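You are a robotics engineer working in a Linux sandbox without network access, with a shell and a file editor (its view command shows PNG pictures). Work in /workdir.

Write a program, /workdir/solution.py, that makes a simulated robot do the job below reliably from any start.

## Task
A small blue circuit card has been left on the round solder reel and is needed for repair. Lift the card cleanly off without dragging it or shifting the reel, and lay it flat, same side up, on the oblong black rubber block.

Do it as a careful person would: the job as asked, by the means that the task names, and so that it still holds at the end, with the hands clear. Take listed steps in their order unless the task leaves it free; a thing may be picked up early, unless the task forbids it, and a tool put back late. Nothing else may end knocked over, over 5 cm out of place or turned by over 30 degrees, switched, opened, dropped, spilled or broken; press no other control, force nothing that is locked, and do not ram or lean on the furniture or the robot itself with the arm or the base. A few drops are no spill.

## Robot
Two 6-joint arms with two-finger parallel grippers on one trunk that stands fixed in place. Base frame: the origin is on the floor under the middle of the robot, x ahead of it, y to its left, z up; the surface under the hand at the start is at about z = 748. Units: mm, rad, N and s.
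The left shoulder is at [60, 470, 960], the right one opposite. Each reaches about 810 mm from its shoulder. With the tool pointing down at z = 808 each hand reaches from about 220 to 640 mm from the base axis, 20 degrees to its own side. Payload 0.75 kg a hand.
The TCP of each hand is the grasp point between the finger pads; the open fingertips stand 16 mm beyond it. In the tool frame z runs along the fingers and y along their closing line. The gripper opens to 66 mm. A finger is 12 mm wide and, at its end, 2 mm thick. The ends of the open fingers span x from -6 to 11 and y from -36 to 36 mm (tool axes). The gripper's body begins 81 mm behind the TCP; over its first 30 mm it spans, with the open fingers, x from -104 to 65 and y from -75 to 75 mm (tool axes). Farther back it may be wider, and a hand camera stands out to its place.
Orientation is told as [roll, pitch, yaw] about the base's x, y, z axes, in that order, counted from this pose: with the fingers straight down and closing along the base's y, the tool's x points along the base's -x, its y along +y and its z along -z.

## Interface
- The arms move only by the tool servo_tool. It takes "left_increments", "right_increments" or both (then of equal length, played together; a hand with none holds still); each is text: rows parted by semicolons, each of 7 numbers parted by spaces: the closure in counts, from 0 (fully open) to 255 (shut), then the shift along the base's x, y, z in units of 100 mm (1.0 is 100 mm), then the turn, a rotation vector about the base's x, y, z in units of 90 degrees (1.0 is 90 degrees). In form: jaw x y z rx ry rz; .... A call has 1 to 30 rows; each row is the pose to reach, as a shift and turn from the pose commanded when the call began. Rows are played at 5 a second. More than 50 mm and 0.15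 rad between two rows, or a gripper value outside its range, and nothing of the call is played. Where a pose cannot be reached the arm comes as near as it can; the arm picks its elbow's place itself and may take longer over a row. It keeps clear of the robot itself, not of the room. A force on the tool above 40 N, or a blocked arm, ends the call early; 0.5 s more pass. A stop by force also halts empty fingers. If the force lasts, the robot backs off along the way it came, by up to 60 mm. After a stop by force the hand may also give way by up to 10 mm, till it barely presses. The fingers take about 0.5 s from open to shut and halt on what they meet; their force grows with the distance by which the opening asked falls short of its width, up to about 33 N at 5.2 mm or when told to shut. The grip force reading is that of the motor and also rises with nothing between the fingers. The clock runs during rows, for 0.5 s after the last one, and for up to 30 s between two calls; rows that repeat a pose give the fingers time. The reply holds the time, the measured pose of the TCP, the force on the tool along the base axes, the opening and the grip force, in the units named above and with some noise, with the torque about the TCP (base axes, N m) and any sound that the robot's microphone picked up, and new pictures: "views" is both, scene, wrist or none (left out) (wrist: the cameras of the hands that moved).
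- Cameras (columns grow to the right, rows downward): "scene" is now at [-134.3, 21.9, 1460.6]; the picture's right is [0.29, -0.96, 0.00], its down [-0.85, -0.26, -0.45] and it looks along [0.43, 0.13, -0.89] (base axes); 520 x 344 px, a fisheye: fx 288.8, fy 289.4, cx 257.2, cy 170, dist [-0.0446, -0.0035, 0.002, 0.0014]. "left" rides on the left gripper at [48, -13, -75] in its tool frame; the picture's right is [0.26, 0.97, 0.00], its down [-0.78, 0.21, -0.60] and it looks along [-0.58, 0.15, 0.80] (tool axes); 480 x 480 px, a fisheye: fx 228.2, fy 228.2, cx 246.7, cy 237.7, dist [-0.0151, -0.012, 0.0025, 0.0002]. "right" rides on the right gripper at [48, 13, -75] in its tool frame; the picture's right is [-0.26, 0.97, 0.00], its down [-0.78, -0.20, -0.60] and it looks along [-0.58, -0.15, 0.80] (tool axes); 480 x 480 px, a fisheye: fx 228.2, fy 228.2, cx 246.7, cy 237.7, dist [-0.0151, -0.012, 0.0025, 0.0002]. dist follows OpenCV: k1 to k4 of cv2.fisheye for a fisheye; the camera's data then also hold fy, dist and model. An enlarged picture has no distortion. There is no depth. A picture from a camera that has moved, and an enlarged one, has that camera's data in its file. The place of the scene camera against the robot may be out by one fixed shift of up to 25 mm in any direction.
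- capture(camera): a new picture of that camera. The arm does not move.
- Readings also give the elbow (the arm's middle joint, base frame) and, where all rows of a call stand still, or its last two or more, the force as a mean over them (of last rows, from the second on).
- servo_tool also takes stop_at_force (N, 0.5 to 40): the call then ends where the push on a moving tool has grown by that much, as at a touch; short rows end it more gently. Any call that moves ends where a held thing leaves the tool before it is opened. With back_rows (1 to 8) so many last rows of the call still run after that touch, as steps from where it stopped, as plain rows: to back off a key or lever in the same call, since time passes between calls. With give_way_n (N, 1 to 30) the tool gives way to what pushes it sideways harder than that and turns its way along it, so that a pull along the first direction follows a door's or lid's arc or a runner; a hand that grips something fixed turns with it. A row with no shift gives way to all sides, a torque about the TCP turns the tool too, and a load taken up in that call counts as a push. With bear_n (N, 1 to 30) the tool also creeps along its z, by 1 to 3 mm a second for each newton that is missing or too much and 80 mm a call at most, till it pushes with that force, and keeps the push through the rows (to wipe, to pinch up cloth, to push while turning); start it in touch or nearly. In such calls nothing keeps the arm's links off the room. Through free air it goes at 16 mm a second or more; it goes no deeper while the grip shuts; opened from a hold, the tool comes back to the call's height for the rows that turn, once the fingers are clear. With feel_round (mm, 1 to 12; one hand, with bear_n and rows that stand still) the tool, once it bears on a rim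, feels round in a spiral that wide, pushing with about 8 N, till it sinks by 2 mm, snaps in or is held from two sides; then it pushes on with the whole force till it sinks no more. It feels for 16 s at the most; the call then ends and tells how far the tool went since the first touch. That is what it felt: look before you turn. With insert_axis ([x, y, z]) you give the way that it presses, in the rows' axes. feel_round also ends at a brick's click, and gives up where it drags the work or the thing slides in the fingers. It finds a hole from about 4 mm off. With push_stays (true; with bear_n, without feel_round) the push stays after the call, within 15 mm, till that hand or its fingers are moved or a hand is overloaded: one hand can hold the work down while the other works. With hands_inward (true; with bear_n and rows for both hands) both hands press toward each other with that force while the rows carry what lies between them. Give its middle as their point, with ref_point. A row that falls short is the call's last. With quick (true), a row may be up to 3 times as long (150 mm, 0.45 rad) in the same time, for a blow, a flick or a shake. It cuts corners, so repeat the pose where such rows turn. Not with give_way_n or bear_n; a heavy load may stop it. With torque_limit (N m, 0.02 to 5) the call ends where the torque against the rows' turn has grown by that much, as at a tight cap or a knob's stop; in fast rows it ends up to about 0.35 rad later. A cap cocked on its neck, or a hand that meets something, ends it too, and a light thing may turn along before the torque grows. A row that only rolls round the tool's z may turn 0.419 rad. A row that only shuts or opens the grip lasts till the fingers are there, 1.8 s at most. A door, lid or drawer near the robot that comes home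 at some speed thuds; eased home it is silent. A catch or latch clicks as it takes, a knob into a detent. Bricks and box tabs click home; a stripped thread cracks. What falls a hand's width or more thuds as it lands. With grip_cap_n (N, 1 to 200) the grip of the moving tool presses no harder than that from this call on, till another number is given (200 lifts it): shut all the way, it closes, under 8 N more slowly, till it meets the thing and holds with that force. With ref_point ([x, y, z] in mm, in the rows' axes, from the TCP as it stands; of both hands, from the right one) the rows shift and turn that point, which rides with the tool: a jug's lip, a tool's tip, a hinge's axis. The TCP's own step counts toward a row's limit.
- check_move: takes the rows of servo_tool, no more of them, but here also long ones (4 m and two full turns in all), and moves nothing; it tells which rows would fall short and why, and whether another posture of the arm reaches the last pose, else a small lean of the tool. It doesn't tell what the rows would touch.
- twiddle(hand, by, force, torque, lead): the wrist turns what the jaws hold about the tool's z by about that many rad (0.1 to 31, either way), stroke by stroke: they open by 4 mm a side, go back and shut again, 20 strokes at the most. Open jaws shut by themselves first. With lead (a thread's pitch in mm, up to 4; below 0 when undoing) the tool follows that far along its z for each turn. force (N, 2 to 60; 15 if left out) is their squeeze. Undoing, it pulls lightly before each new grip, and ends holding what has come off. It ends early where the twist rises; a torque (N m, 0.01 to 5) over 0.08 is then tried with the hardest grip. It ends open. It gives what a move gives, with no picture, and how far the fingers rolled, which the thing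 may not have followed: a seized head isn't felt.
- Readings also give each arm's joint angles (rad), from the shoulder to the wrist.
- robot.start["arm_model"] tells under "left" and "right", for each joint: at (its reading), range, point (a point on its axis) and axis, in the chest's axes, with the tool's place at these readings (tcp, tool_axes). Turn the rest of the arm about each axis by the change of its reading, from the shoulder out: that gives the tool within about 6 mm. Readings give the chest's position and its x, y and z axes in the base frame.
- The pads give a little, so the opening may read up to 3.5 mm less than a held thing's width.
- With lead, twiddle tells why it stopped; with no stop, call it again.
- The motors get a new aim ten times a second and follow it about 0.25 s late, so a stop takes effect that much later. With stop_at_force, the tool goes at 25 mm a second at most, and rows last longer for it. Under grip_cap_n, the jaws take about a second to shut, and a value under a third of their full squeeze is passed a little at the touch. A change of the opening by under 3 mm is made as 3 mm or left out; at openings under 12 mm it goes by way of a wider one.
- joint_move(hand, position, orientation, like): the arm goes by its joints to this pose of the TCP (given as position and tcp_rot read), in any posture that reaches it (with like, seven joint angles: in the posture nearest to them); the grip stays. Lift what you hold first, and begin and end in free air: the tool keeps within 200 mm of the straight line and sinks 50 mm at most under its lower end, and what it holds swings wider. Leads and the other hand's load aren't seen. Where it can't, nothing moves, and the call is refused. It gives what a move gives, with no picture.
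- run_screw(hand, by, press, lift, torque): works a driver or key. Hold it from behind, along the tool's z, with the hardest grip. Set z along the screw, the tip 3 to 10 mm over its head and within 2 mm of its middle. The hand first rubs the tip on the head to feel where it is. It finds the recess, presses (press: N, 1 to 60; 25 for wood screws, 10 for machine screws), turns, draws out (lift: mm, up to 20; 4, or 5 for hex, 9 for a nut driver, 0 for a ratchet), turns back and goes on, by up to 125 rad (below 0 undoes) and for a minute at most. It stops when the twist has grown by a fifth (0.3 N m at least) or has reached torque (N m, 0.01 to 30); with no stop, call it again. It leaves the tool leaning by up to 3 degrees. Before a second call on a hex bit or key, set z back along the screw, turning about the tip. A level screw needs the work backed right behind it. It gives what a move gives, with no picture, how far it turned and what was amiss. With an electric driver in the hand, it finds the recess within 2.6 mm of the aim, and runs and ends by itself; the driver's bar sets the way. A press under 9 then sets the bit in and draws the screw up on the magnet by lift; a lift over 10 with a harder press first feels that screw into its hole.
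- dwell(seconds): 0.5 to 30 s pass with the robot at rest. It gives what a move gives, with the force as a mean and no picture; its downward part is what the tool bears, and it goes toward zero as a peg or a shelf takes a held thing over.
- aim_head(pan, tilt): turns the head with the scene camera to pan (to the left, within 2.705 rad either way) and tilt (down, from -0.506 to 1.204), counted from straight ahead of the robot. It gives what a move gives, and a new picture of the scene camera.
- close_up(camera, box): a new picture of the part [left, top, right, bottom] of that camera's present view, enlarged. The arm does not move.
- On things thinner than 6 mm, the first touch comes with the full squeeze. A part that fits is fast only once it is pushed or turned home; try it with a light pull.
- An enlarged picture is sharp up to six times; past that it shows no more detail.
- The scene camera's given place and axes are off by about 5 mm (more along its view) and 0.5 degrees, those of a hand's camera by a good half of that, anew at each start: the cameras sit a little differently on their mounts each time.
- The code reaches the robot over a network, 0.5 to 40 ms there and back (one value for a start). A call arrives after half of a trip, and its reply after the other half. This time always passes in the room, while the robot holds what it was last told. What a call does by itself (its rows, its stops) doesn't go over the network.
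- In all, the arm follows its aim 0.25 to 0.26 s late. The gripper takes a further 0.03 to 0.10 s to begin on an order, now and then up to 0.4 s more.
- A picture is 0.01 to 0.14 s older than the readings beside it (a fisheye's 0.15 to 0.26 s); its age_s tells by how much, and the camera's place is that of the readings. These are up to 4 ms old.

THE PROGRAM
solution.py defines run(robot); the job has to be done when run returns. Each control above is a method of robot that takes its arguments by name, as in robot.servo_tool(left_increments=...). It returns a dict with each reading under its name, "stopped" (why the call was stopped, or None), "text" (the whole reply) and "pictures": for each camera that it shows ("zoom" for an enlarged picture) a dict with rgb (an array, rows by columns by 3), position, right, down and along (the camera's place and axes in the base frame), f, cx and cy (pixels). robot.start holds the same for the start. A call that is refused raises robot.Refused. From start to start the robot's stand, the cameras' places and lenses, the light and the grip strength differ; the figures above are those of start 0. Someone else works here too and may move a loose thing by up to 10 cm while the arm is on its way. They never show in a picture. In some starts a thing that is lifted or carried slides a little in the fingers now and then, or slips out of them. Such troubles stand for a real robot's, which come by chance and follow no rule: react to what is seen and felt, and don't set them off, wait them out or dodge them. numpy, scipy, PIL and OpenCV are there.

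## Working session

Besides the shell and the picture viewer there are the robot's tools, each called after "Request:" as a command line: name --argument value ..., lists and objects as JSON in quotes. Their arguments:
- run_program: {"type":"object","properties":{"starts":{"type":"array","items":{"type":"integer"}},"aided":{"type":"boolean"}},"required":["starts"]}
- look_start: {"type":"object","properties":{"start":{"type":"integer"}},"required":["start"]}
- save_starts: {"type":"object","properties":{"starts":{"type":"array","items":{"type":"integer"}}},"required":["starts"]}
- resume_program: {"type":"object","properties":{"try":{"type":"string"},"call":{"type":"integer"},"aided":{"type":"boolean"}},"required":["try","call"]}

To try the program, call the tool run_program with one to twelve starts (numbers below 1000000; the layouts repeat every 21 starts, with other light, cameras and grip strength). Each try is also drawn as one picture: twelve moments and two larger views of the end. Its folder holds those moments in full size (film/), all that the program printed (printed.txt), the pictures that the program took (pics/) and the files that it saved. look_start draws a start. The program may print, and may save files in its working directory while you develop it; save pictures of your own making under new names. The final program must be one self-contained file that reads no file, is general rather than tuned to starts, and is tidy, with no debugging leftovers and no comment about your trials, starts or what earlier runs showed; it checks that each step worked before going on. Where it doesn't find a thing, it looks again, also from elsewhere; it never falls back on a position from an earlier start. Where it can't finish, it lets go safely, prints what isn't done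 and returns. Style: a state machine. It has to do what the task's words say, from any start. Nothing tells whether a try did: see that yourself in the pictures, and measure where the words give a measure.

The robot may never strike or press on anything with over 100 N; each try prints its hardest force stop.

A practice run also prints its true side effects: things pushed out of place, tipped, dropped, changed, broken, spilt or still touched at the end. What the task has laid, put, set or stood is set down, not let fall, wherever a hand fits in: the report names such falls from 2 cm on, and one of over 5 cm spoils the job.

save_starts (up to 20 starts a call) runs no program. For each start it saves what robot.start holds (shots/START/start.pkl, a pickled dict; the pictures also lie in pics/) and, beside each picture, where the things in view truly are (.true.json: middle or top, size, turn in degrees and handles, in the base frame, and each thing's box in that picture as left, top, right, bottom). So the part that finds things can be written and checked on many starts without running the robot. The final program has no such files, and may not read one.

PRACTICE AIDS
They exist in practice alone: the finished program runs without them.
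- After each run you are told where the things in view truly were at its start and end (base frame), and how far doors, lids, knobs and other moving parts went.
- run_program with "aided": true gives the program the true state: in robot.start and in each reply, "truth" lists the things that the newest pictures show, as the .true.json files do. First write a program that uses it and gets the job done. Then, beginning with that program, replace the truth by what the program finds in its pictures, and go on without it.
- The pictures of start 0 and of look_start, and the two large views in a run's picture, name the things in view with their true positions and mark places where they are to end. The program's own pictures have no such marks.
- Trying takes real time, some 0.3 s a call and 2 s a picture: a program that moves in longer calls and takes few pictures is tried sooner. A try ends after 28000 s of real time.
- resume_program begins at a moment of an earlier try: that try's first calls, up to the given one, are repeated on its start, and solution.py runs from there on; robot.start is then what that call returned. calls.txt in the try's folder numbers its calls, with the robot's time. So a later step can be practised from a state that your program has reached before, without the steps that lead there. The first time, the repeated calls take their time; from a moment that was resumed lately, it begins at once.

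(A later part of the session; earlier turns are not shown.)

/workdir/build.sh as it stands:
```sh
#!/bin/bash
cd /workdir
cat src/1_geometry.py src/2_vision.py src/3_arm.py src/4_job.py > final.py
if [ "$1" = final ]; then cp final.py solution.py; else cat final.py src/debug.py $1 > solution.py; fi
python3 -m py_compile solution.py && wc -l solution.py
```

```bash
cd /workdir && cat src/debug.py && cat summ.py && ./build.sh
```

```text
# ---- practice only
import pickle, time, traceback
np.set_printoptions(suppress=True, linewidth=200, precision=1, floatmode='fixed')
LOG, LINES, TRUTH = [], [], {}
def say(*a): LINES.append(' '.join(str(x) for x in a))
class Spy:
    def __init__(s, robot): s._r = robot; s.start = robot.start; s.Refused = robot.Refused; LOG.append(('start', {}, robot.start))
    def __getattr__(s, name):
        def call(**kw):
            r = getattr(s._r, name)(**kw); LOG.append((name, kw, r))
            for t in r.get('truth', []): TRUTH[t['name']] = t
            if r.get('stopped'): say('   STOPPED', name, r['stopped'])
            return r
        return call
def _wrap(cls, name, after):
    f = getattr(cls, name)
    def g(self, *a, **k):
        before = getattr(self, 'tool', None), getattr(self, 'angles', None)
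        r = f(self, *a, **k); after(self, r, before, *a); return r
    setattr(cls, name, g)
def _truth():
    return ' '.join('%s %s y%s t%s' % (n[:4], TRUTH[n]['centre'], TRUTH[n]['yaw'], TRUTH[n]['tilt']) for n in ('blue spare phone board', 'solder reel', 'black hard rubber block') if n in TRUTH)
_wrap(Arm, 'follow', lambda s, r, b, path: say('   %d t=%.1f want' % (len(LOG) - 1, s.reply['t']), b[0].way_to(s.chain.forward(path[-1])[0])[:3], 'got', b[0].way_to(s.tool)[:3], 'dq', np.round((path[-1] - b[1]) * 1e3).astype(int), 'err', np.round((path[-1] - s.angles) * 1e3).astype(int), 'sag', np.round(s.sag * 1e3).astype(int), 'op', s.opening))
_wrap(Arm, 'set_jaws', lambda s, r, b, o: say('   %d t=%.1f jaws %.0f moved' % (len(LOG) - 1, s.reply['t'], o), b[0].way_to(s.tool)[:3], 'dq', np.round((s.angles - b[1]) * 1e3).astype(int), 'op', s.opening, _truth()))
_wrap(Arm, 'swing', lambda s, r, b, o: say('   %d t=%.1f swing' % (len(LOG) - 1, s.reply['t']), s.tool.p, 'sag', np.round(s.sag * 1e3).astype(int)))
_wrap(Hand, 'level_by', lambda s, r, b, v, t: say('      level %.2f tilt' % np.degrees(t.slope), np.degrees(turn_of(s.tilt.R))))
_wrap(Hand, 'calibrate', lambda s, r, b: say('      calibrated', s.calibrated, (s.camera @ s.mount).p))
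_nudge = Arm.nudge
def _n(s, w, g):
    say('      nudge', w[:3], np.degrees(w[3:]), 'shares', g @ w, _truth()); _nudge(s, w, g)
Arm.nudge = _n
_wrap(Job, 'see_block_below', lambda s, r, b: say('      both', r, 'card in block', s.block.inv()(s.card.p) - [0, 0, 1], 'true', Pose.flat(np.array(TRUTH['black hard rubber block']['centre']) + [0, 0, 5.5], np.radians(TRUTH['black hard rubber block']['yaw'] + 180)).inv()(TRUTH['blue spare phone board']['centre']) if TRUTH else '', 'block', s.block.p, 'B', s.hold([TIP_BACK, 0, TIP_Z]), 'slope %.1f' % np.degrees(s.card.slope)))
def _state(name):
    f = getattr(Job, name)
    def g(s):
        say(name.upper()); r = f(s); h = s.hand
        d = lambda P: '-' if P is None else '%s y%.1f s%.1f' % (P.p, np.degrees(P.yaw), np.degrees(P.slope))
        say('  ->', r.name, 'card', d(s.card), 'block', d(s.block), 'q', np.round(h.angles, 2).tolist(), 'op', h.opening, h.reply['right_grasp_force'], '|', _truth())
        if s.card is not None and name in ('approach', 'grip', 'lift', 'lower'):
            g_ = s.card.inv() @ h.fingers
            say('     cornerB in card', g_([TIP_BACK, 0, TIP_Z]), 'lean %.1f' % np.degrees(np.arctan2(g_.R[0, 2], -g_.R[2, 2])), 'yaxis', np.degrees(g_.R[::2, 1]), 'card in block', s.block.inv()(s.card.p) if s.block else '')
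        return r
    setattr(Job, name, g)
for _s in State:
    if _s is not State.DONE: _state(_s.name.lower())
def run(robot):
    try:
        Job(Spy(robot)).run()
    except Exception:
        say(traceback.format_exc()); print(traceback.format_exc()[-600:])
    finally:
        open('trace.txt', 'w').write('\n'.join(LINES) + '\n')
        pickle.dump(LOG, open('log.pkl', 'wb'))
import pickle,glob,sys,re,numpy as np
CN,BN,RN='blue spare phone board','black hard rubber block','solder reel'
for d in sorted(glob.glob('runs/%s_*'%sys.argv[1]),key=lambda d:int(d.split('start')[1])):
    L=pickle.load(open(d+'/log.pkl','rb')); T={}; first={}
    for n,k,r in L:
        for t in r.get('truth',[]): T[t['name']]=t; first.setdefault(t['name'],t)
    tr=open(d+'/trace.txt').read(); st=[l for l in tr.split('\n') if re.fullmatch('[A-Z_]+',l)]
    mv={n:round(float(np.linalg.norm(np.subtract(T[n]['centre'],first[n]['centre']))),1) for n in T if n!=CN and 'centre' in T[n]}
    s=' '.join(x[:2]+x[-1].lower() if x.startswith(('FI','RE')) else x[:2] for x in st)
    print(d[5:],s,'| off',(np.subtract(T[CN]['centre'],T[BN]['centre']).tolist(),T[CN]['tilt']) if T else '', {k[-10:]:v for k,v in mv.items() if v>1.5},'stops',tr.count('STOPPED'),'TRACE' if 'Traceback' in tr else '')
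1124 solution.py
```

Request:
run_program --starts '[40,41,42,43,44,45,46,47,48,49,50,51]'

```text
start 40: the program ran to its end; ended at 58 s after 47 calls; force stops 0; side effects: none; picture: runs/021_start40/film.png
truly, at the start (base frame, mm): blue spare phone board middle [429.0, -16.0, 788.0], turned -92.0 degrees; black hard rubber block middle [335.0, 75.0, 766.0], turned -80.0 degrees; solder reel middle [437.0, -24.0, 775.0], turned -90.0 degrees; zoom knob middle [345.0, 265.0, 947.0], turned to 60.0 degrees (shut 0.0, open 240.0); microscope head middle [376.0, 260.0, 939.0], slid to -0.3 (shut -20.0, open 30.0); ring lamp dial middle [328.0, 267.0, 866.0], turned to 0.0 degrees (shut 0.0, open 180.0); steel tweezers leaf middle [323.0, -45.0, 767.0], turned to -0.0 degrees (shut 0.0, open 4.0); steel tweezers middle [330.0, -36.0, 767.0], turned 77.0 degrees; narrow charging board middle [355.0, -76.0, 762.0], turned -171.0 degrees; hot-air gun middle [378.0, 139.0, 789.0], turned -61.0 degrees; small phone display middle [344.0, -128.0, 761.0], turned -136.0 degrees; gold screwdriver middle [373.0, -139.0, 767.0], turned -9.0 degrees; syringe plunger middle [400.0, -148.0, 780.0], slid to 0.0 (shut 0.0, open 45.0); cream paper strip middle [371.0, -104.0, 760.0], its own corners [[358.0, -99.0, 760.0], [358.0, -109.0, 760.0], [384.0, -109.0, 760.0], [384.0, -99.0, 760.0]], 100% lying open; grey rubber boot middle [362.0, -157.0, 762.0], turned -115.0 degrees; scrap microphone board middle [401.0, -78.0, 763.0], turned -162.0 degrees
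truly, at the end (base frame, mm): blue spare phone board middle [335.0, 74.0, 772.0], turned -80.0 degrees; black hard rubber block middle [335.0, 75.0, 766.0], turned -80.0 degrees; solder reel middle [437.0, -24.0, 775.0], turned -90.0 degrees; hot-air gun middle [379.0, 138.0, 789.0], turned -61.0 degrees; burnt charging port middle [358.0, 24.0, 765.0], turned -89.0 degrees; phone board middle [371.0, 14.0, 764.0], turned -89.0 degrees; red silicone mat middle [400.0, 52.0, 761.0], turned -90.0 degrees; microscope head middle [376.0, 260.0, 939.0], slid to -0.3 (shut -20.0, open 30.0); zoom knob middle [345.0, 265.0, 947.0], turned to 60.0 degrees (shut 0.0, open 240.0); ring lamp dial middle [328.0, 267.0, 866.0], turned to 0.0 degrees (shut 0.0, open 180.0); steel tweezers leaf middle [323.0, -45.0, 767.0], turned to -0.0 degrees (shut 0.0, open 4.0); steel tweezers middle [330.0, -36.0, 767.0], turned 77.0 degrees; small shield can middle [385.0, -65.0, 761.0], turned -90.0 degrees; narrow charging board middle [355.0, -76.0, 762.0], turned -171.0 degrees; scrap microphone board middle [401.0, -78.0, 763.0], turned -162.0 degrees; cream paper strip middle [371.0, -104.0, 760.0], its own corners [[358.0, -99.0, 760.0], [358.0, -109.0, 760.0], [384.0, -109.0, 760.0], [384.0, -99.0, 760.0]], 100% lying open
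truly, parts that move: zoom knob turns from 0 (shut) to 240 (open) degrees: 60 at the start, 60 to 60 on the way, 60 at the end; microscope head slides from -20 (shut) to 30 (open) mm: -0.3 at the start, -0.3 to -0.3 on the way, -0.3 at the end; ring lamp dial turns from 0 (shut) to 180 (open) degrees: 0 at the start, 0 to 0 on the way, 0 at the end; steel tweezers leaf turns from 0 (shut) to 4 (open) degrees: -0 at the start, -0 to -0 on the way, -0 at the end; syringe plunger slides from 0 (shut) to 45 (open) mm: 0 at the start, 0 to 0 on the way, 0 at the end
The card lies flat on the block.

start 41: the program ran to its end; ended at 131 s after 102 calls; force stops 0; side effects: none; picture: runs/021_start41/film.png
truly, at the start (base frame, mm): blue spare phone board middle [430.0, -16.0, 788.0], turned -92.0 degrees; black hard rubber block middle [335.0, 75.0, 766.0], turned -80.0 degrees; solder reel middle [437.0, -24.0, 775.0], turned -90.0 degrees; zoom knob middle [345.0, 265.0, 947.0], turned to 60.0 degrees (shut 0.0, open 240.0); microscope head middle [376.0, 260.0, 939.0], slid to -0.3 (shut -20.0, open 30.0); syringe plunger middle [400.0, -148.0, 780.0], slid to 0.0 (shut 0.0, open 45.0); ring lamp dial middle [328.0, 267.0, 866.0], turned to 0.0 degrees (shut 0.0, open 180.0); gold screwdriver middle [373.0, -139.0, 767.0], turned -9.0 degrees; flux syringe middle [468.0, -153.0, 776.0], turned 175.0 degrees; paper scrap middle [399.0, -128.0, 760.0], its own corners [[383.0, -117.0, 760.0], [381.0, -134.0, 760.0], [415.0, -138.0, 760.0], [417.0, -121.0, 760.0]], 100% lying open; grey rubber boot middle [362.0, -157.0, 762.0], turned -115.0 degrees; cream paper strip middle [371.0, -104.0, 760.0], its own corners [[358.0, -99.0,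 760.0], [358.0, -109.0, 760.0], [384.0, -109.0, 760.0], [384.0, -99.0, 760.0]], 100% lying open; small phone display middle [344.0, -128.0, 761.0], turned -136.0 degrees; green wiping cloth middle [425.0, -94.0, 764.0], its own corners [[386.0, -66.0, 762.0], [387.0, -124.0, 763.0], [461.0, -120.0, 768.0], [464.0, -68.0, 768.0]], 93% lying open; black speaker box middle [441.0, -145.0, 764.0], turned -90.0 degrees; scrap microphone board middle [401.0, -78.0, 763.0], turned -162.0 degrees
truly, at the end (base frame, mm): blue spare phone board middle [334.0, 75.0, 772.0], turned -80.0 degrees; black hard rubber block middle [335.0, 75.0, 766.0], turned -80.0 degrees; solder reel middle [437.0, -24.0, 775.0], turned -90.0 degrees; burnt charging port middle [358.0, 24.0, 765.0], turned -89.0 degrees; hot-air gun middle [379.0, 138.0, 789.0], turned -61.0 degrees; phone board middle [371.0, 14.0, 764.0], turned -89.0 degrees; red silicone mat middle [400.0, 52.0, 761.0], turned -90.0 degrees; steel tweezers leaf middle [323.0, -45.0, 767.0], turned to -0.0 degrees (shut 0.0, open 4.0); steel tweezers middle [330.0, -36.0, 767.0], turned 77.0 degrees; zoom knob middle [345.0, 265.0, 947.0], turned to 60.0 degrees (shut 0.0, open 240.0); microscope head middle [376.0, 260.0, 939.0], slid to -0.3 (shut -20.0, open 30.0); ring lamp dial middle [328.0, 267.0, 866.0], turned to 0.0 degrees (shut 0.0, open 180.0); small shield can middle [385.0, -65.0, 761.0], turned -90.0 degrees; narrow charging board middle [355.0, -76.0, 762.0], turned -171.0 degrees; scrap microphone board middle [401.0, -78.0, 763.0], turned -162.0 degrees; cream paper strip middle [371.0, -104.0, 760.0], its own corners [[358.0, -99.0, 760.0], [358.0, -109.0, 760.0], [384.0, -109.0, 760.0], [384.0, -99.0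, 760.0]], 100% lying open
truly, parts that move: zoom knob turns from 0 (shut) to 240 (open) degrees: 60 at the start, 60 to 60 on the way, 60 at the end; microscope head slides from -20 (shut) to 30 (open) mm: -0.3 at the start, -0.3 to -0.3 on the way, -0.3 at the end; syringe plunger slides from 0 (shut) to 45 (open) mm: 0 at the start, 0 to 0 on the way, 0 at the end; ring lamp dial turns from 0 (shut) to 180 (open) degrees: 0 at the start, 0 to 0 on the way, 0 at the end; focus knob turns from -200 (shut) to 300 (open) degrees: -3.2 at the start, -3.2 to -3.2 on the way, -3.2 at the end; steel tweezers leaf turns from 0 (shut) to 4 (open) degrees: -0 at the start, -0 to -0 on the way, -0 at the end; tool case lid turns from 0 (shut) to 105 (open) degrees: -0 at the start, -0 to -0 on the way, -0 at the end; side cutters arm turns from 0 (shut) to 26 (open) degrees: -0 at the start, -0 to -0 on the way, -0 at the end
LIFT was halted: stopped in row 8 (right hand): the held thing left the tool; the commanded pose is now the measured one
The card lies flat on the block.

start 42: the program ran to its end; ended at 63 s after 51 calls; force stops 0; side effects: none; picture: runs/021_start42/film.png
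truly, at the start (base frame, mm): blue spare phone board middle [480.0, -16.0, 788.0], turned -92.0 degrees; black hard rubber block middle [385.0, 75.0, 766.0], turned -80.0 degrees; solder reel middle [487.0, -24.0, 775.0], turned -90.0 degrees; zoom knob middle [395.0, 265.0, 947.0], turned to 60.0 degrees (shut 0.0, open 240.0); microscope head middle [426.0, 260.0, 939.0], slid to -0.3 (shut -20.0, open 30.0); gold screwdriver middle [423.0, -139.0, 767.0], turned -9.0 degrees; small phone display middle [394.0, -128.0, 761.0], turned -136.0 degrees; syringe plunger middle [450.0, -148.0, 780.0], slid to 0.0 (shut 0.0, open 45.0); steel tweezers leaf middle [373.0, -45.0, 767.0], turned to -0.0 degrees (shut 0.0, open 4.0); steel tweezers middle [380.0, -36.0, 767.0], turned 77.0 degrees; narrow charging board middle [405.0, -76.0, 762.0], turned -171.0 degrees; cream paper strip middle [421.0, -104.0, 760.0], its own corners [[408.0, -99.0, 760.0], [408.0, -109.0, 760.0], [434.0, -109.0, 760.0], [434.0, -99.0, 760.0]], 100% lying open; paper scrap middle [449.0, -128.0, 760.0], its own corners [[433.0, -117.0, 760.0], [431.0, -134.0, 760.0], [465.0, -138.0, 760.0], [467.0, -121.0, 760.0]], 100% lying open; scrap microphone board middle [451.0, -78.0, 763.0], turned -162.0 degrees; green wiping cloth middle [475.0, -94.0, 764.0], its own corners [[436.0, -66.0, 762.0], [437.0, -124.0, 763.0], [511.0, -120.0, 768.0], [514.0, -68.0, 768.0]], 93% lying open; hot-air gun middle [428.0, 139.0, 789.0], turned -61.0 degrees
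truly, at the end (base frame, mm): blue spare phone board middle [386.0, 77.0, 772.0], turned -80.0 degrees; black hard rubber block middle [385.0, 75.0, 766.0], turned -80.0 degrees; solder reel middle [486.0, -24.0, 775.0], turned -90.0 degrees; burnt charging port middle [408.0, 24.0, 765.0], turned -89.0 degrees; hot-air gun middle [429.0, 138.0, 789.0], turned -61.0 degrees; phone board middle [421.0, 14.0, 764.0], turned -89.0 degrees; red silicone mat middle [450.0, 52.0, 761.0], turned -90.0 degrees; steel tweezers leaf middle [373.0, -45.0, 767.0], turned to -0.0 degrees (shut 0.0, open 4.0); steel tweezers middle [380.0, -36.0, 767.0], turned 77.0 degrees; zoom knob middle [395.0, 265.0, 947.0], turned to 60.0 degrees (shut 0.0, open 240.0); microscope head middle [426.0, 260.0, 939.0], slid to -0.3 (shut -20.0, open 30.0); small shield can middle [435.0, -66.0, 761.0], turned -90.0 degrees; narrow charging board middle [405.0, -76.0, 762.0], turned -171.0 degrees; scrap microphone board middle [451.0, -78.0, 763.0], turned -162.0 degrees; cream paper strip middle [421.0, -104.0, 760.0], its own corners [[408.0, -99.0, 760.0], [408.0, -109.0, 760.0], [434.0, -109.0, 760.0], [434.0, -99.0, 760.0]], 100% lying open; green wiping cloth middle [475.0, -94.0, 764.0], its own corners [[436.0, -66.0, 762.0], [437.0, -124.0, 763.0], [511.0, -120.0, 768.0], [514.0, -68.0, 768.0]], 93% lying open
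truly, parts that move: zoom knob turns from 0 (shut) to 240 (open) degrees: 60 at the start, 60 to 60 on the way, 60 at the end; microscope head slides from -20 (shut) to 30 (open) mm: -0.3 at the start, -0.3 to -0.3 on the way, -0.3 at the end; syringe plunger slides from 0 (shut) to 45 (open) mm: 0 at the start, 0 to 0 on the way, 0 at the end; steel tweezers leaf turns from 0 (shut) to 4 (open) degrees: -0 at the start, -0 to -0 on the way, -0 at the end
The card lies flat on the block.

start 43: the program ran to its end; ended at 66 s after 51 calls; force stops 0; side effects: none; picture: runs/021_start43/film.png
truly, at the start (base frame, mm): blue spare phone board middle [429.0, 34.0, 788.0], turned -92.0 degrees; black hard rubber block middle [335.0, 125.0, 766.0], turned -80.0 degrees; solder reel middle [437.0, 26.0, 775.0], turned -90.0 degrees; zoom knob middle [345.0, 315.0, 947.0], turned to 60.0 degrees (shut 0.0, open 240.0); microscope head middle [375.0, 310.0, 939.0], slid to -0.3 (shut -20.0, open 30.0); ring lamp dial middle [328.0, 317.0, 866.0], turned to 0.0 degrees (shut 0.0, open 180.0); hot-air gun middle [378.0, 189.0, 789.0], turned -61.0 degrees; steel tweezers leaf middle [323.0, 5.0, 767.0], turned to -0.0 degrees (shut 0.0, open 4.0); steel tweezers middle [330.0, 14.0, 767.0], turned 77.0 degrees; narrow charging board middle [355.0, -26.0, 762.0], turned -171.0 degrees; small phone display middle [344.0, -78.0, 761.0], turned -136.0 degrees; gold screwdriver middle [373.0, -89.0, 767.0], turned -9.0 degrees; syringe plunger middle [400.0, -98.0, 780.0], slid to 0.0 (shut 0.0, open 45.0); cream paper strip middle [371.0, -54.0, 760.0], its own corners [[358.0, -49.0, 760.0], [358.0, -59.0, 760.0], [384.0, -59.0, 760.0],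 [384.0, -49.0, 760.0]], 100% lying open; focus knob middle [515.0, 291.0, 863.0], turned to -3.2 degrees (shut -200.0, open 300.0); grey rubber boot middle [362.0, -107.0, 762.0], turned -115.0 degrees
truly, at the end (base frame, mm): blue spare phone board middle [334.0, 124.0, 772.0], turned -79.0 degrees; black hard rubber block middle [334.0, 125.0, 766.0], turned -79.0 degrees; solder reel middle [436.0, 27.0, 775.0], turned -90.0 degrees; hot-air gun middle [379.0, 188.0, 789.0], turned -61.0 degrees; burnt charging port middle [358.0, 74.0, 765.0], turned -89.0 degrees; phone board middle [371.0, 64.0, 764.0], turned -89.0 degrees; red silicone mat middle [400.0, 102.0, 761.0], turned -90.0 degrees; microscope head middle [375.0, 310.0, 939.0], slid to -0.3 (shut -20.0, open 30.0); zoom knob middle [345.0, 315.0, 947.0], turned to 60.0 degrees (shut 0.0, open 240.0); steel tweezers leaf middle [323.0, 5.0, 767.0], turned to -0.0 degrees (shut 0.0, open 4.0); steel tweezers middle [330.0, 14.0, 767.0], turned 77.0 degrees; ring lamp dial middle [328.0, 317.0, 866.0], turned to 0.0 degrees (shut 0.0, open 180.0); small shield can middle [385.0, -15.0, 761.0], turned -90.0 degrees; narrow charging board middle [355.0, -26.0, 762.0], turned -171.0 degrees; scrap microphone board middle [401.0, -28.0, 763.0], turned -162.0 degrees; cream paper strip middle [371.0, -54.0, 760.0], its own corners [[358.0, -49.0, 760.0], [358.0, -59.0, 760.0], [384.0, -59.0, 760.0], [384.0, -49.0, 760.0]], 100% lying open
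truly, parts that move: zoom knob turns from 0 (shut) to 240 (open) degrees: 60 at the start, 60 to 60 on the way, 60 at the end; microscope head slides from -20 (shut) to 30 (open) mm: -0.3 at the start, -0.3 to -0.3 on the way, -0.3 at the end; ring lamp dial turns from 0 (shut) to 180 (open) degrees: 0 at the start, 0 to 0 on the way, 0 at the end; steel tweezers leaf turns from 0 (shut) to 4 (open) degrees: -0 at the start, -0 to -0 on the way, -0 at the end; syringe plunger slides from 0 (shut) to 45 (open) mm: 0 at the start, 0 to 0 on the way, 0 at the end; focus knob turns from -200 (shut) to 300 (open) degrees: -3.2 at the start, -3.2 to -3.2 on the way, -3.2 at the end
The card lies flat on the block.

start 44: the program ran to its end; ended at 57 s after 47 calls; force stops 0; side effects: none; picture: runs/021_start44/film.png
truly, at the start (base frame, mm): blue spare phone board middle [429.0, -16.0, 788.0], turned -92.0 degrees; black hard rubber block middle [335.0, 75.0, 766.0], turned -80.0 degrees; solder reel middle [437.0, -24.0, 775.0], turned -90.0 degrees; zoom knob middle [345.0, 265.0, 947.0], turned to 60.0 degrees (shut 0.0, open 240.0); microscope head middle [376.0, 260.0, 939.0], slid to -0.3 (shut -20.0, open 30.0); ring lamp dial middle [328.0, 267.0, 866.0], turned to 0.0 degrees (shut 0.0, open 180.0); steel tweezers middle [330.0, -36.0, 767.0], turned 77.0 degrees; steel tweezers leaf middle [323.0, -45.0, 767.0], turned to -0.0 degrees (shut 0.0, open 4.0); syringe plunger middle [400.0, -148.0, 780.0], slid to 0.0 (shut 0.0, open 45.0); narrow charging board middle [355.0, -76.0, 762.0], turned -171.0 degrees; gold screwdriver middle [373.0, -139.0, 767.0], turned -9.0 degrees; cream paper strip middle [371.0, -104.0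, 760.0], its own corners [[358.0, -99.0, 760.0], [358.0, -109.0, 760.0], [384.0, -109.0, 760.0], [384.0, -99.0, 760.0]], 100% lying open; small phone display middle [344.0, -128.0, 761.0], turned -136.0 degrees; small shield can middle [385.0, -65.0, 761.0], turned -90.0 degrees; scrap microphone board middle [401.0, -78.0, 763.0], turned -162.0 degrees; grey rubber boot middle [362.0, -157.0, 762.0], turned -115.0 degrees
truly, at the end (base frame, mm): blue spare phone board middle [335.0, 74.0, 772.0], turned -80.0 degrees; black hard rubber block middle [335.0, 75.0, 766.0], turned -80.0 degrees; solder reel middle [437.0, -24.0, 775.0], turned -90.0 degrees; hot-air gun middle [379.0, 138.0, 789.0], turned -61.0 degrees; burnt charging port middle [358.0, 24.0, 765.0], turned -89.0 degrees; red silicone mat middle [400.0, 52.0, 761.0], turned -90.0 degrees; phone board middle [371.0, 14.0, 764.0], turned -89.0 degrees; microscope head middle [376.0, 260.0, 939.0], slid to -0.3 (shut -20.0, open 30.0); zoom knob middle [345.0, 265.0, 947.0], turned to 60.0 degrees (shut 0.0, open 240.0); ring lamp dial middle [328.0, 267.0, 866.0], turned to 0.0 degrees (shut 0.0, open 180.0); steel tweezers leaf middle [323.0, -45.0, 767.0], turned to -0.0 degrees (shut 0.0, open 4.0); steel tweezers middle [330.0, -36.0, 767.0], turned 77.0 degrees; narrow charging board middle [355.0, -76.0, 762.0], turned -171.0 degrees; scrap microphone board middle [401.0, -78.0, 763.0], turned -162.0 degrees; focus knob middle [515.0, 241.0, 863.0], turned to -3.2 degrees (shut -200.0, open 300.0); cream paper strip middle [371.0, -104.0, 760.0], its own corners [[358.0, -99.0, 760.0], [358.0, -109.0, 760.0], [384.0, -109.0, 760.0], [384.0, -99.0, 760.0]], 100% lying open
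truly, parts that move: zoom knob turns from 0 (shut) to 240 (open) degrees: 60 at the start, 60 to 60 on the way, 60 at the end; microscope head slides from -20 (shut) to 30 (open) mm: -0.3 at the start, -0.3 to -0.3 on the way, -0.3 at the end; ring lamp dial turns from 0 (shut) to 180 (open) degrees: 0 at the start, 0 to 0 on the way, 0 at the end; steel tweezers leaf turns from 0 (shut) to 4 (open) degrees: -0 at the start, -0 to -0 on the way, -0 at the end; syringe plunger slides from 0 (shut) to 45 (open) mm: 0 at the start, 0 to 0 on the way, 0 at the end; focus knob turns from -200 (shut) to 300 (open) degrees: -3.2 at the start, -3.2 to -3.2 on the way, -3.2 at the end
The card lies flat on the block.

start 45: the program ran to its end; ended at 66 s after 54 calls; force stops 0; side effects: none; picture: runs/021_start45/film.png
truly, at the start (base frame, mm): blue spare phone board middle [478.0, -15.0, 788.0], turned -92.0 degrees; black hard rubber block middle [385.0, 75.0, 766.0], turned -80.0 degrees; solder reel middle [487.0, -24.0, 775.0], turned -90.0 degrees; zoom knob middle [395.0, 265.0, 945.0], turned to 60.0 degrees (shut 0.0, open 240.0); microscope head middle [426.0, 260.0, 937.0], slid to -2.1 (shut -20.0, open 30.0); ring lamp dial middle [378.0, 267.0, 864.0], turned to 0.0 degrees (shut 0.0, open 180.0); hot-air gun middle [428.0, 139.0, 789.0], turned -61.0 degrees; focus knob middle [565.0, 241.0, 863.0], turned to -20.6 degrees (shut -200.0, open 300.0); red silicone mat middle [450.0, 52.0, 761.0], turned -90.0 degrees; phone board middle [421.0, 14.0, 764.0], turned -89.0 degrees; lid middle [426.0, 327.0, 787.0], turned -90.0 degrees; white coded backlight module middle [409.0, 298.0, 761.0], turned -98.0 degrees; green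 tip cleaner tin middle [426.0, 327.0, 781.0], turned -90.0 degrees; steel tweezers leaf middle [373.0, -45.0, 767.0], turned to -0.0 degrees (shut 0.0, open 4.0); steel tweezers middle [380.0, -36.0, 767.0], turned 77.0 degrees; white cable offcut middle [336.0, 373.0, 778.0]
truly, at the end (base frame, mm): blue spare phone board middle [385.0, 75.0, 772.0], turned -80.0 degrees; black hard rubber block middle [385.0, 75.0, 766.0], turned -80.0 degrees; solder reel middle [486.0, -23.0, 775.0], turned -90.0 degrees; burnt charging port middle [408.0, 24.0, 765.0], turned -89.0 degrees; hot-air gun middle [429.0, 138.0, 789.0], turned -61.0 degrees; phone board middle [421.0, 14.0, 764.0], turned -89.0 degrees; red silicone mat middle [450.0, 52.0, 761.0], turned -90.0 degrees; steel tweezers leaf middle [373.0, -45.0, 767.0], turned to -0.0 degrees (shut 0.0, open 4.0); steel tweezers middle [380.0, -36.0, 767.0], turned 77.0 degrees; zoom knob middle [395.0, 265.0, 945.0], turned to 60.0 degrees (shut 0.0, open 240.0); microscope head middle [426.0, 260.0, 937.0], slid to -2.1 (shut -20.0, open 30.0); ring lamp dial middle [378.0, 267.0, 864.0], turned to 0.0 degrees (shut 0.0, open 180.0); small shield can middle [435.0, -65.0, 761.0], turned -90.0 degrees; narrow charging board middle [405.0, -76.0, 762.0], turned -171.0 degrees; scrap microphone board middle [451.0, -78.0, 763.0], turned -162.0 degrees; cream paper strip middle [421.0, -104.0, 760.0], its own corners [[408.0, -99.0, 760.0], [408.0, -109.0, 760.0], [434.0, -109.0, 760.0], [434.0, -99.0, 760.0]], 100% lying open
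truly, parts that move: zoom knob turns from 0 (shut) to 240 (open) degrees: 60 at the start, 60 to 60 on the way, 60 at the end; microscope head slides from -20 (shut) to 30 (open) mm: -2.1 at the start, -2.1 to -2.1 on the way, -2.1 at the end; ring lamp dial turns from 0 (shut) to 180 (open) degrees: 0 at the start, 0 to 0 on the way, 0 at the end; focus knob turns from -200 (shut) to 300 (open) degrees: -20.6 at the start, -20.6 to -20.6 on the way, -20.6 at the end; steel tweezers leaf turns from 0 (shut) to 4 (open) degrees: -0 at the start, -0 to -0 on the way, -0 at the end; syringe plunger slides from 0 (shut) to 45 (open) mm: 0 at the start, 0 to 0 on the way, 0 at the end
The card lies flat on the block.

start 46: the program ran to its end; ended at 208 s after 162 calls; force stops 1, the hardest at 40 N; side effects: none; picture: runs/021_start46/film.png
truly, at the start (base frame, mm): blue spare phone board middle [429.0, 34.0, 788.0], turned -92.0 degrees; black hard rubber block middle [335.0, 125.0, 766.0], turned -80.0 degrees; solder reel middle [437.0, 26.0, 775.0], turned -90.0 degrees; zoom knob middle [345.0, 315.0, 947.0], turned to 60.0 degrees (shut 0.0, open 240.0); microscope head middle [376.0, 310.0, 939.0], slid to -0.3 (shut -20.0, open 30.0); syringe plunger middle [400.0, -98.0, 780.0], slid to 0.0 (shut 0.0, open 45.0); gold screwdriver middle [373.0, -89.0, 767.0], turned -9.0 degrees; small phone display middle [344.0, -78.0, 761.0], turned -136.0 degrees; grey rubber boot middle [362.0, -107.0, 762.0], turned -115.0 degrees; cream paper strip middle [371.0, -54.0, 760.0], its own corners [[358.0, -49.0, 760.0], [358.0, -59.0, 760.0], [384.0, -59.0, 760.0], [384.0, -49.0, 760.0]], 100% lying open; paper scrap middle [399.0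, -78.0, 760.0], its own corners [[383.0, -67.0, 760.0], [381.0, -84.0, 760.0], [415.0, -88.0, 760.0], [417.0, -71.0, 760.0]], 100% lying open; narrow charging board middle [355.0, -26.0, 762.0], turned -171.0 degrees; focus knob middle [515.0, 291.0, 863.0], turned to -3.2 degrees (shut -200.0, open 300.0); hot-air gun middle [378.0, 189.0, 789.0], turned -61.0 degrees; steel tweezers middle [330.0, 14.0, 767.0], turned 77.0 degrees; steel tweezers leaf middle [323.0, 5.0, 767.0], turned to -0.0 degrees (shut 0.0, open 4.0)
truly, at the end (base frame, mm): blue spare phone board middle [335.0, 126.0, 772.0], turned -80.0 degrees; black hard rubber block middle [335.0, 125.0, 766.0], turned -80.0 degrees; solder reel middle [435.0, 28.0, 775.0], turned -90.0 degrees; burnt charging port middle [358.0, 74.0, 765.0], turned -89.0 degrees; hot-air gun middle [379.0, 188.0, 789.0], turned -61.0 degrees; phone board middle [371.0, 64.0, 764.0], turned -89.0 degrees; red silicone mat middle [400.0, 102.0, 761.0], turned -90.0 degrees; steel tweezers leaf middle [323.0, 5.0, 767.0], turned to -0.0 degrees (shut 0.0, open 4.0); steel tweezers middle [330.0, 14.0, 767.0], turned 77.0 degrees; zoom knob middle [345.0, 315.0, 947.0], turned to 60.0 degrees (shut 0.0, open 240.0); microscope head middle [376.0, 310.0, 939.0], slid to -0.3 (shut -20.0, open 30.0); small shield can middle [385.0, -15.0, 761.0], turned -90.0 degrees; narrow charging board middle [355.0, -26.0, 762.0], turned -171.0 degrees; ring lamp dial middle [328.0, 317.0, 866.0], turned to 0.0 degrees (shut 0.0, open 180.0); scrap microphone board middle [401.0, -28.0, 763.0], turned -162.0 degrees; cream paper strip middle [371.0, -54.0, 760.0], its own corners [[358.0, -49.0, 760.0], [358.0, -59.0, 760.0], [384.0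, -59.0, 760.0], [384.0, -49.0, 760.0]], 100% lying open
truly, parts that move: zoom knob turns from 0 (shut) to 240 (open) degrees: 60 at the start, 60 to 60 on the way, 60 at the end; microscope head slides from -20 (shut) to 30 (open) mm: -0.3 at the start, -0.3 to -0.3 on the way, -0.3 at the end; syringe plunger slides from 0 (shut) to 45 (open) mm: 0 at the start, 0 to 0 on the way, 0 at the end; focus knob turns from -200 (shut) to 300 (open) degrees: -3.2 at the start, -3.2 to -3.2 on the way, -3.2 at the end; steel tweezers leaf turns from 0 (shut) to 4 (open) degrees: -0 at the start, -0 to -0 on the way, -0 at the end; ring lamp dial turns from 0 (shut) to 180 (open) degrees: 0 at the start, 0 to 0 on the way, 0 at the end
RELEASE was halted: stopped in row 8 (right hand): the force on the tool passed its limit at 40 N (the readings are from after the stop); the commanded pose is now the measured one
APPROACH was halted: the pose is out of reach
APPROACH was halted: the pose is out of reach
APPROACH was halted: the pose is out of reach
APPROACH was halted: the pose is out of reach
The card lies flat on the block.

start 47: the program ran to its end; ended at 133 s after 107 calls; force stops 0; side effects: none; picture: runs/021_start47/film.png
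truly, at the start (base frame, mm): blue spare phone board middle [430.0, -16.0, 788.0], turned -92.0 degrees; black hard rubber block middle [335.0, 75.0, 766.0], turned -80.0 degrees; solder reel middle [437.0, -24.0, 775.0], turned -90.0 degrees; microscope head middle [375.0, 260.0, 939.0], slid to -0.3 (shut -20.0, open 30.0); zoom knob middle [345.0, 265.0, 947.0], turned to 60.0 degrees (shut 0.0, open 240.0); focus knob middle [515.0, 241.0, 863.0], turned to -3.2 degrees (shut -200.0, open 300.0); microscope middle [425.0, 349.0, 895.0], turned -98.0 degrees; ring lamp dial middle [328.0, 267.0, 866.0], turned to 0.0 degrees (shut 0.0, open 180.0); spares box lid middle [605.0, 349.0, 838.0], turned to -0.0 degrees (shut 0.0, open 100.0); lid middle [376.0, 327.0, 787.0], turned -90.0 degrees; green tip cleaner tin middle [376.0, 327.0, 781.0], turned -90.0 degrees; navy spares box middle [606.0, 349.0, 797.0], turned -98.0 degrees; hot-air gun middle [378.0, 139.0, 789.0], turned -61.0 degrees; white coded backlight module middle [359.0, 298.0, 761.0], turned -98.0 degrees; red test probe middle [321.0, 373.0, 779.0], turned -111.0 degrees; lid middle [614.0, 475.0, 816.0], turned -90.0 degrees
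truly, at the end (base frame, mm): blue spare phone board middle [335.0, 75.0, 772.0], turned -79.0 degrees; black hard rubber block middle [335.0, 75.0, 766.0], turned -80.0 degrees; solder reel middle [436.0, -23.0, 775.0], turned -90.0 degrees; burnt charging port middle [356.0, 24.0, 765.0], turned -89.0 degrees; hot-air gun middle [379.0, 137.0, 789.0], turned -61.0 degrees; phone board middle [369.0, 14.0, 764.0], turned -89.0 degrees; red silicone mat middle [400.0, 52.0, 761.0], turned -90.0 degrees; steel tweezers leaf middle [323.0, -45.0, 767.0], turned to -0.0 degrees (shut 0.0, open 4.0); steel tweezers middle [330.0, -36.0, 767.0], turned 79.0 degrees; microscope head middle [375.0, 260.0, 939.0], slid to -0.3 (shut -20.0, open 30.0); zoom knob middle [345.0, 265.0, 947.0], turned to 60.0 degrees (shut 0.0, open 240.0); ring lamp dial middle [328.0, 267.0, 866.0], turned to 0.0 degrees (shut 0.0, open 180.0); small shield can middle [385.0, -65.0, 761.0], turned -90.0 degrees; narrow charging board middle [355.0, -76.0, 762.0], turned -171.0 degrees; scrap microphone board middle [401.0, -78.0, 763.0], turned -162.0 degrees; cream paper strip middle [371.0, -104.0, 760.0], its own corners [[358.0, -99.0, 760.0], [358.0, -109.0, 760.0], [384.0, -109.0, 760.0], [384.0, -99.0, 760.0]], 100% lying open
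truly, parts that move: microscope head slides from -20 (shut) to 30 (open) mm: -0.3 at the start, -0.3 to -0.3 on the way, -0.3 at the end; zoom knob turns from 0 (shut) to 240 (open) degrees: 60 at the start, 60 to 60 on the way, 60 at the end; focus knob turns from -200 (shut) to 300 (open) degrees: -3.2 at the start, -3.2 to -3.2 on the way, -3.2 at the end; ring lamp dial turns from 0 (shut) to 180 (open) degrees: 0 at the start, 0 to 0 on the way, 0 at the end; spares box lid turns from 0 (shut) to 100 (open) degrees: -0 at the start, -0 to -0 on the way, -0 at the end; syringe plunger slides from 0 (shut) to 45 (open) mm: 0 at the start, 0 to 0 on the way, 0 at the end; steel tweezers leaf turns from 0 (shut) to 4 (open) degrees: -0 at the start, -0 to -0 on the way, -0 at the end
FIND_BLOCK was halted: stopped in row 9 (right hand): the held thing left the tool; the commanded pose is now the measured one
LIFT was halted: stopped in row 6 (right hand): the held thing left the tool; the commanded pose is now the measured one
The card lies flat on the block.

start 48: the program ran to its end; ended at 57 s after 47 calls; force stops 0; side effects: none; picture: runs/021_start48/film.png
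truly, at the start (base frame, mm): blue spare phone board middle [480.0, -16.0, 788.0], turned -92.0 degrees; black hard rubber block middle [385.0, 75.0, 766.0], turned -80.0 degrees; solder reel middle [487.0, -24.0, 775.0], turned -90.0 degrees; zoom knob middle [395.0, 265.0, 947.0], turned to 60.0 degrees (shut 0.0, open 240.0); microscope head middle [425.0, 260.0, 939.0], slid to -0.3 (shut -20.0, open 30.0); ring lamp dial middle [378.0, 267.0, 866.0], turned to 0.0 degrees (shut 0.0, open 180.0); steel tweezers leaf middle [373.0, -45.0, 767.0], turned to -0.0 degrees (shut 0.0, open 4.0); steel tweezers middle [380.0, -36.0, 767.0], turned 77.0 degrees; narrow charging board middle [405.0, -76.0, 762.0], turned -171.0 degrees; small phone display middle [394.0, -128.0, 761.0], turned -136.0 degrees; gold screwdriver middle [423.0, -139.0, 767.0], turned -9.0 degrees; syringe plunger middle [450.0, -148.0, 780.0], slid to 0.0 (shut 0.0, open 45.0); cream paper strip middle [421.0, -104.0, 760.0], its own corners [[408.0, -99.0, 760.0], [408.0, -109.0, 760.0], [434.0, -109.0, 760.0], [434.0, -99.0, 760.0]], 100% lying open; scrap microphone board middle [451.0, -78.0, 763.0], turned -162.0 degrees; paper scrap middle [449.0, -128.0, 760.0], its own corners [[433.0, -117.0, 760.0], [431.0, -134.0, 760.0], [465.0, -138.0, 760.0], [467.0, -121.0, 760.0]], 100% lying open; phone board middle [421.0, 14.0, 764.0], turned -89.0 degrees
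truly, at the end (base frame, mm): blue spare phone board middle [385.0, 74.0, 772.0], turned -80.0 degrees; black hard rubber block middle [385.0, 75.0, 766.0], turned -80.0 degrees; solder reel middle [487.0, -24.0, 775.0], turned -90.0 degrees; burnt charging port middle [408.0, 24.0, 765.0], turned -89.0 degrees; hot-air gun middle [429.0, 138.0, 789.0], turned -61.0 degrees; phone board middle [421.0, 14.0, 764.0], turned -89.0 degrees; red silicone mat middle [450.0, 52.0, 761.0], turned -90.0 degrees; steel tweezers leaf middle [373.0, -45.0, 767.0], turned to -0.0 degrees (shut 0.0, open 4.0); steel tweezers middle [380.0, -36.0, 767.0], turned 77.0 degrees; zoom knob middle [395.0, 265.0, 947.0], turned to 60.0 degrees (shut 0.0, open 240.0); microscope head middle [425.0, 260.0, 939.0], slid to -0.3 (shut -20.0, open 30.0); ring lamp dial middle [378.0, 267.0, 866.0], turned to 0.0 degrees (shut 0.0, open 180.0); narrow charging board middle [405.0, -76.0, 762.0], turned -171.0 degrees; small shield can middle [435.0, -65.0, 761.0], turned -90.0 degrees; scrap microphone board middle [451.0, -78.0, 763.0], turned -162.0 degrees; cream paper strip middle [421.0, -104.0, 760.0], its own corners [[408.0, -99.0, 760.0], [408.0, -109.0, 760.0], [434.0, -109.0, 760.0], [434.0, -99.0, 760.0]], 100% lying open
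truly, parts that move: zoom knob turns from 0 (shut) to 240 (open) degrees: 60 at the start, 60 to 60 on the way, 60 at the end; microscope head slides from -20 (shut) to 30 (open) mm: -0.3 at the start, -0.3 to -0.3 on the way, -0.3 at the end; ring lamp dial turns from 0 (shut) to 180 (open) degrees: 0 at the start, 0 to 0 on the way, 0 at the end; steel tweezers leaf turns from 0 (shut) to 4 (open) degrees: -0 at the start, -0 to -0 on the way, -0 at the end; syringe plunger slides from 0 (shut) to 45 (open) mm: 0 at the start, 0 to 0 on the way, 0 at the end
The card lies flat on the block.

start 49: the program ran to its end; ended at 100 s after 78 calls; force stops 0; side effects: none; picture: runs/021_start49/film.png
truly, at the start (base frame, mm): blue spare phone board middle [429.0, 34.0, 788.0], turned -92.0 degrees; black hard rubber block middle [335.0, 125.0, 766.0], turned -80.0 degrees; solder reel middle [437.0, 26.0, 775.0], turned -90.0 degrees; zoom knob middle [345.0, 315.0, 946.0], turned to 60.0 degrees (shut 0.0, open 240.0); microscope head middle [376.0, 310.0, 939.0], slid to -0.8 (shut -20.0, open 30.0); syringe plunger middle [400.0, -98.0, 780.0], slid to 0.0 (shut 0.0, open 45.0); ring lamp dial middle [328.0, 317.0, 865.0], turned to 0.0 degrees (shut 0.0, open 180.0); gold screwdriver middle [373.0, -89.0, 767.0], turned -9.0 degrees; small phone display middle [344.0, -78.0, 761.0], turned -136.0 degrees; cream paper strip middle [371.0, -54.0, 760.0], its own corners [[358.0, -49.0, 760.0], [358.0, -59.0, 760.0], [384.0, -59.0, 760.0], [384.0, -49.0, 760.0]], 100% lying open; grey rubber boot middle [362.0, -107.0, 762.0], turned -115.0 degrees; narrow charging board middle [355.0, -26.0, 762.0], turned -171.0 degrees; steel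 tweezers middle [330.0, 14.0, 767.0], turned 77.0 degrees; steel tweezers leaf middle [323.0, 5.0, 767.0], turned to -0.0 degrees (shut 0.0, open 4.0); paper scrap middle [399.0, -78.0, 760.0], its own corners [[383.0, -67.0, 760.0], [381.0, -84.0, 760.0], [415.0, -88.0, 760.0], [417.0, -71.0, 760.0]], 100% lying open; scrap microphone board middle [401.0, -28.0, 763.0], turned -162.0 degrees
truly, at the end (base frame, mm): blue spare phone board middle [336.0, 125.0, 772.0], turned -80.0 degrees; black hard rubber block middle [335.0, 125.0, 766.0], turned -80.0 degrees; solder reel middle [436.0, 27.0, 775.0], turned -90.0 degrees; burnt charging port middle [358.0, 74.0, 765.0], turned -89.0 degrees; phone board middle [371.0, 64.0, 764.0], turned -89.0 degrees; hot-air gun middle [380.0, 187.0, 789.0], turned -61.0 degrees; red silicone mat middle [400.0, 102.0, 761.0], turned -90.0 degrees; steel tweezers leaf middle [323.0, 5.0, 767.0], turned to -0.0 degrees (shut 0.0, open 4.0); steel tweezers middle [330.0, 14.0, 767.0], turned 78.0 degrees; small shield can middle [385.0, -15.0, 761.0], turned -90.0 degrees; narrow charging board middle [355.0, -26.0, 762.0], turned -171.0 degrees; scrap microphone board middle [401.0, -28.0, 763.0], turned -162.0 degrees; microscope head middle [376.0, 310.0, 939.0], slid to -0.8 (shut -20.0, open 30.0); zoom knob middle [345.0, 315.0, 946.0], turned to 60.0 degrees (shut 0.0, open 240.0); ring lamp dial middle [328.0, 317.0, 865.0], turned to 0.0 degrees (shut 0.0, open 180.0); cream paper strip middle [371.0, -54.0, 760.0], its own corners [[358.0, -49.0, 760.0], [358.0, -59.0, 760.0], [384.0, -59.0, 760.0], [384.0, -49.0, 760.0]], 100% lying open
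truly, parts that move: zoom knob turns from 0 (shut) to 240 (open) degrees: 60 at the start, 60 to 60 on the way, 60 at the end; microscope head slides from -20 (shut) to 30 (open) mm: -0.8 at the start, -0.8 to -0.8 on the way, -0.8 at the end; syringe plunger slides from 0 (shut) to 45 (open) mm: 0 at the start, 0 to 0 on the way, 0 at the end; ring lamp dial turns from 0 (shut) to 180 (open) degrees: 0 at the start, 0 to 0 on the way, 0 at the end; steel tweezers leaf turns from 0 (shut) to 4 (open) degrees: -0 at the start, -0 to -0 on the way, -0 at the end; focus knob turns from -200 (shut) to 300 (open) degrees: -7.6 at the start, -7.6 to -7.6 on the way, -7.6 at the end
FIND_BLOCK was halted: stopped in row 10 (right hand): the held thing left the tool; the commanded pose is now the measured one
The card lies flat on the block.

start 50: the program ran to its end; ended at 59 s after 47 calls; force stops 0; side effects: none; picture: runs/021_start50/film.png
truly, at the start (base frame, mm): blue spare phone board middle [430.0, -16.0, 788.0], turned -92.0 degrees; black hard rubber block middle [335.0, 75.0, 766.0], turned -80.0 degrees; solder reel middle [437.0, -24.0, 775.0], turned -90.0 degrees; syringe plunger middle [400.0, -148.0, 780.0], slid to 0.0 (shut 0.0, open 45.0); flux syringe middle [468.0, -153.0, 776.0], turned 175.0 degrees; gold screwdriver middle [373.0, -139.0, 767.0], turned -9.0 degrees; paper scrap middle [399.0, -128.0, 760.0], its own corners [[383.0, -117.0, 760.0], [381.0, -134.0, 760.0], [415.0, -138.0, 760.0], [417.0, -121.0, 760.0]], 100% lying open; green wiping cloth middle [425.0, -94.0, 764.0], its own corners [[386.0, -66.0, 762.0], [387.0, -124.0, 763.0], [461.0, -120.0, 768.0], [464.0, -68.0, 768.0]], 93% lying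 open; black speaker box middle [441.0, -145.0, 764.0], turned -90.0 degrees; grey rubber boot middle [362.0, -157.0, 762.0], turned -115.0 degrees; cream paper strip middle [371.0, -104.0, 760.0], its own corners [[358.0, -99.0, 760.0], [358.0, -109.0, 760.0], [384.0, -109.0, 760.0], [384.0, -99.0, 760.0]], 100% lying open; scrap microphone board middle [401.0, -78.0, 763.0], turned -162.0 degrees; small phone display middle [344.0, -128.0, 761.0], turned -136.0 degrees; zoom knob middle [345.0, 265.0, 947.0], turned to 60.0 degrees (shut 0.0, open 240.0); small shield can middle [385.0, -65.0, 761.0], turned -90.0 degrees; narrow charging board middle [355.0, -76.0, 762.0], turned -171.0 degrees
truly, at the end (base frame, mm): blue spare phone board middle [336.0, 76.0, 772.0], turned -80.0 degrees; black hard rubber block middle [335.0, 75.0, 766.0], turned -80.0 degrees; solder reel middle [437.0, -24.0, 775.0], turned -90.0 degrees; hot-air gun middle [379.0, 138.0, 789.0], turned -61.0 degrees; burnt charging port middle [358.0, 24.0, 765.0], turned -89.0 degrees; red silicone mat middle [400.0, 52.0, 761.0], turned -90.0 degrees; phone board middle [371.0, 14.0, 764.0], turned -89.0 degrees; microscope head middle [376.0, 260.0, 939.0], slid to -0.3 (shut -20.0, open 30.0); zoom knob middle [345.0, 265.0, 947.0], turned to 60.0 degrees (shut 0.0, open 240.0); ring lamp dial middle [328.0, 267.0, 866.0], turned to 0.0 degrees (shut 0.0, open 180.0); steel tweezers leaf middle [323.0, -45.0, 767.0], turned to -0.0 degrees (shut 0.0, open 4.0); steel tweezers middle [330.0, -36.0, 767.0], turned 77.0 degrees; narrow charging board middle [355.0, -76.0, 762.0], turned -171.0 degrees; scrap microphone board middle [401.0, -78.0, 763.0], turned -162.0 degrees; focus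 knob middle [515.0, 241.0, 863.0], turned to -3.2 degrees (shut -200.0, open 300.0); cream paper strip middle [371.0, -104.0, 760.0], its own corners [[358.0, -99.0, 760.0], [358.0, -109.0, 760.0], [384.0, -109.0, 760.0], [384.0, -99.0, 760.0]], 100% lying open
truly, parts that move: syringe plunger slides from 0 (shut) to 45 (open) mm: 0 at the start, 0 to 0 on the way, 0 at the end; zoom knob turns from 0 (shut) to 240 (open) degrees: 60 at the start, 60 to 60 on the way, 60 at the end; microscope head slides from -20 (shut) to 30 (open) mm: -0.3 at the start, -0.3 to -0.3 on the way, -0.3 at the end; ring lamp dial turns from 0 (shut) to 180 (open) degrees: 0 at the start, 0 to 0 on the way, 0 at the end; steel tweezers leaf turns from 0 (shut) to 4 (open) degrees: -0 at the start, -0 to -0 on the way, -0 at the end; focus knob turns from -200 (shut) to 300 (open) degrees: -3.2 at the start, -3.2 to -3.2 on the way, -3.2 at the end
The card lies flat on the block.

start 51: the program ran to its end; ended at 60 s after 49 calls; force stops 0; side effects: none; picture: runs/021_start51/film.png
truly, at the start (base frame, mm): blue spare phone board middle [480.0, -16.0, 788.0], turned -92.0 degrees; black hard rubber block middle [385.0, 75.0, 766.0], turned -80.0 degrees; solder reel middle [487.0, -24.0, 775.0], turned -90.0 degrees; zoom knob middle [395.0, 265.0, 947.0], turned to 60.0 degrees (shut 0.0, open 240.0); microscope head middle [426.0, 260.0, 939.0], slid to -0.3 (shut -20.0, open 30.0); ring lamp dial middle [378.0, 267.0, 866.0], turned to 0.0 degrees (shut 0.0, open 180.0); hot-air gun middle [428.0, 139.0, 789.0], turned -61.0 degrees; gold screwdriver middle [423.0, -139.0, 767.0], turned -9.0 degrees; small phone display middle [394.0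, -128.0, 761.0], turned -136.0 degrees; syringe plunger middle [450.0, -148.0, 780.0], slid to 0.0 (shut 0.0, open 45.0); steel tweezers leaf middle [373.0, -45.0, 767.0], turned to -0.0 degrees (shut 0.0, open 4.0); steel tweezers middle [380.0, -36.0, 767.0], turned 77.0 degrees; grey rubber boot middle [412.0, -158.0, 762.0], turned -115.0 degrees; narrow charging board middle [405.0, -76.0, 762.0], turned -171.0 degrees; cream paper strip middle [421.0, -104.0, 760.0], its own corners [[408.0, -99.0, 760.0], [408.0, -109.0, 760.0], [434.0, -109.0, 760.0], [434.0, -99.0, 760.0]], 100% lying open; paper scrap middle [449.0, -128.0, 760.0], its own corners [[433.0, -117.0, 760.0], [431.0, -134.0, 760.0], [465.0, -138.0, 760.0], [467.0, -121.0, 760.0]], 100% lying open
truly, at the end (base frame, mm): blue spare phone board middle [386.0, 75.0, 772.0], turned -79.0 degrees; black hard rubber block middle [385.0, 75.0, 766.0], turned -80.0 degrees; solder reel middle [487.0, -24.0, 775.0], turned -90.0 degrees; burnt charging port middle [408.0, 24.0, 765.0], turned -89.0 degrees; hot-air gun middle [429.0, 138.0, 789.0], turned -61.0 degrees; phone board middle [421.0, 14.0, 764.0], turned -89.0 degrees; red silicone mat middle [450.0, 52.0, 761.0], turned -90.0 degrees; steel tweezers leaf middle [373.0, -45.0, 767.0], turned to -0.0 degrees (shut 0.0, open 4.0); steel tweezers middle [380.0, -36.0, 767.0], turned 77.0 degrees; zoom knob middle [395.0, 265.0, 947.0], turned to 60.0 degrees (shut 0.0, open 240.0); microscope head middle [426.0, 260.0, 939.0], slid to -0.3 (shut -20.0, open 30.0); ring lamp dial middle [378.0, 267.0, 866.0], turned to 0.0 degrees (shut 0.0, open 180.0); small shield can middle [435.0, -66.0, 761.0], turned -90.0 degrees; narrow charging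 board middle [405.0, -76.0, 762.0], turned -171.0 degrees; scrap microphone board middle [451.0, -78.0, 763.0], turned -162.0 degrees; cream paper strip middle [421.0, -104.0, 760.0], its own corners [[408.0, -99.0, 760.0], [408.0, -109.0, 760.0], [434.0, -109.0, 760.0], [434.0, -99.0, 760.0]], 100% lying open
truly, parts that move: zoom knob turns from 0 (shut) to 240 (open) degrees: 60 at the start, 60 to 60 on the way, 60 at the end; microscope head slides from -20 (shut) to 30 (open) mm: -0.3 at the start, -0.3 to -0.3 on the way, -0.3 at the end; ring lamp dial turns from 0 (shut) to 180 (open) degrees: 0 at the start, 0 to 0 on the way, 0 at the end; syringe plunger slides from 0 (shut) to 45 (open) mm: 0 at the start, 0 to 0 on the way, 0 at the end; steel tweezers leaf turns from 0 (shut) to 4 (open) degrees: -0 at the start, -0 to -0 on the way, -0 at the end
The card lies flat on the block.
```

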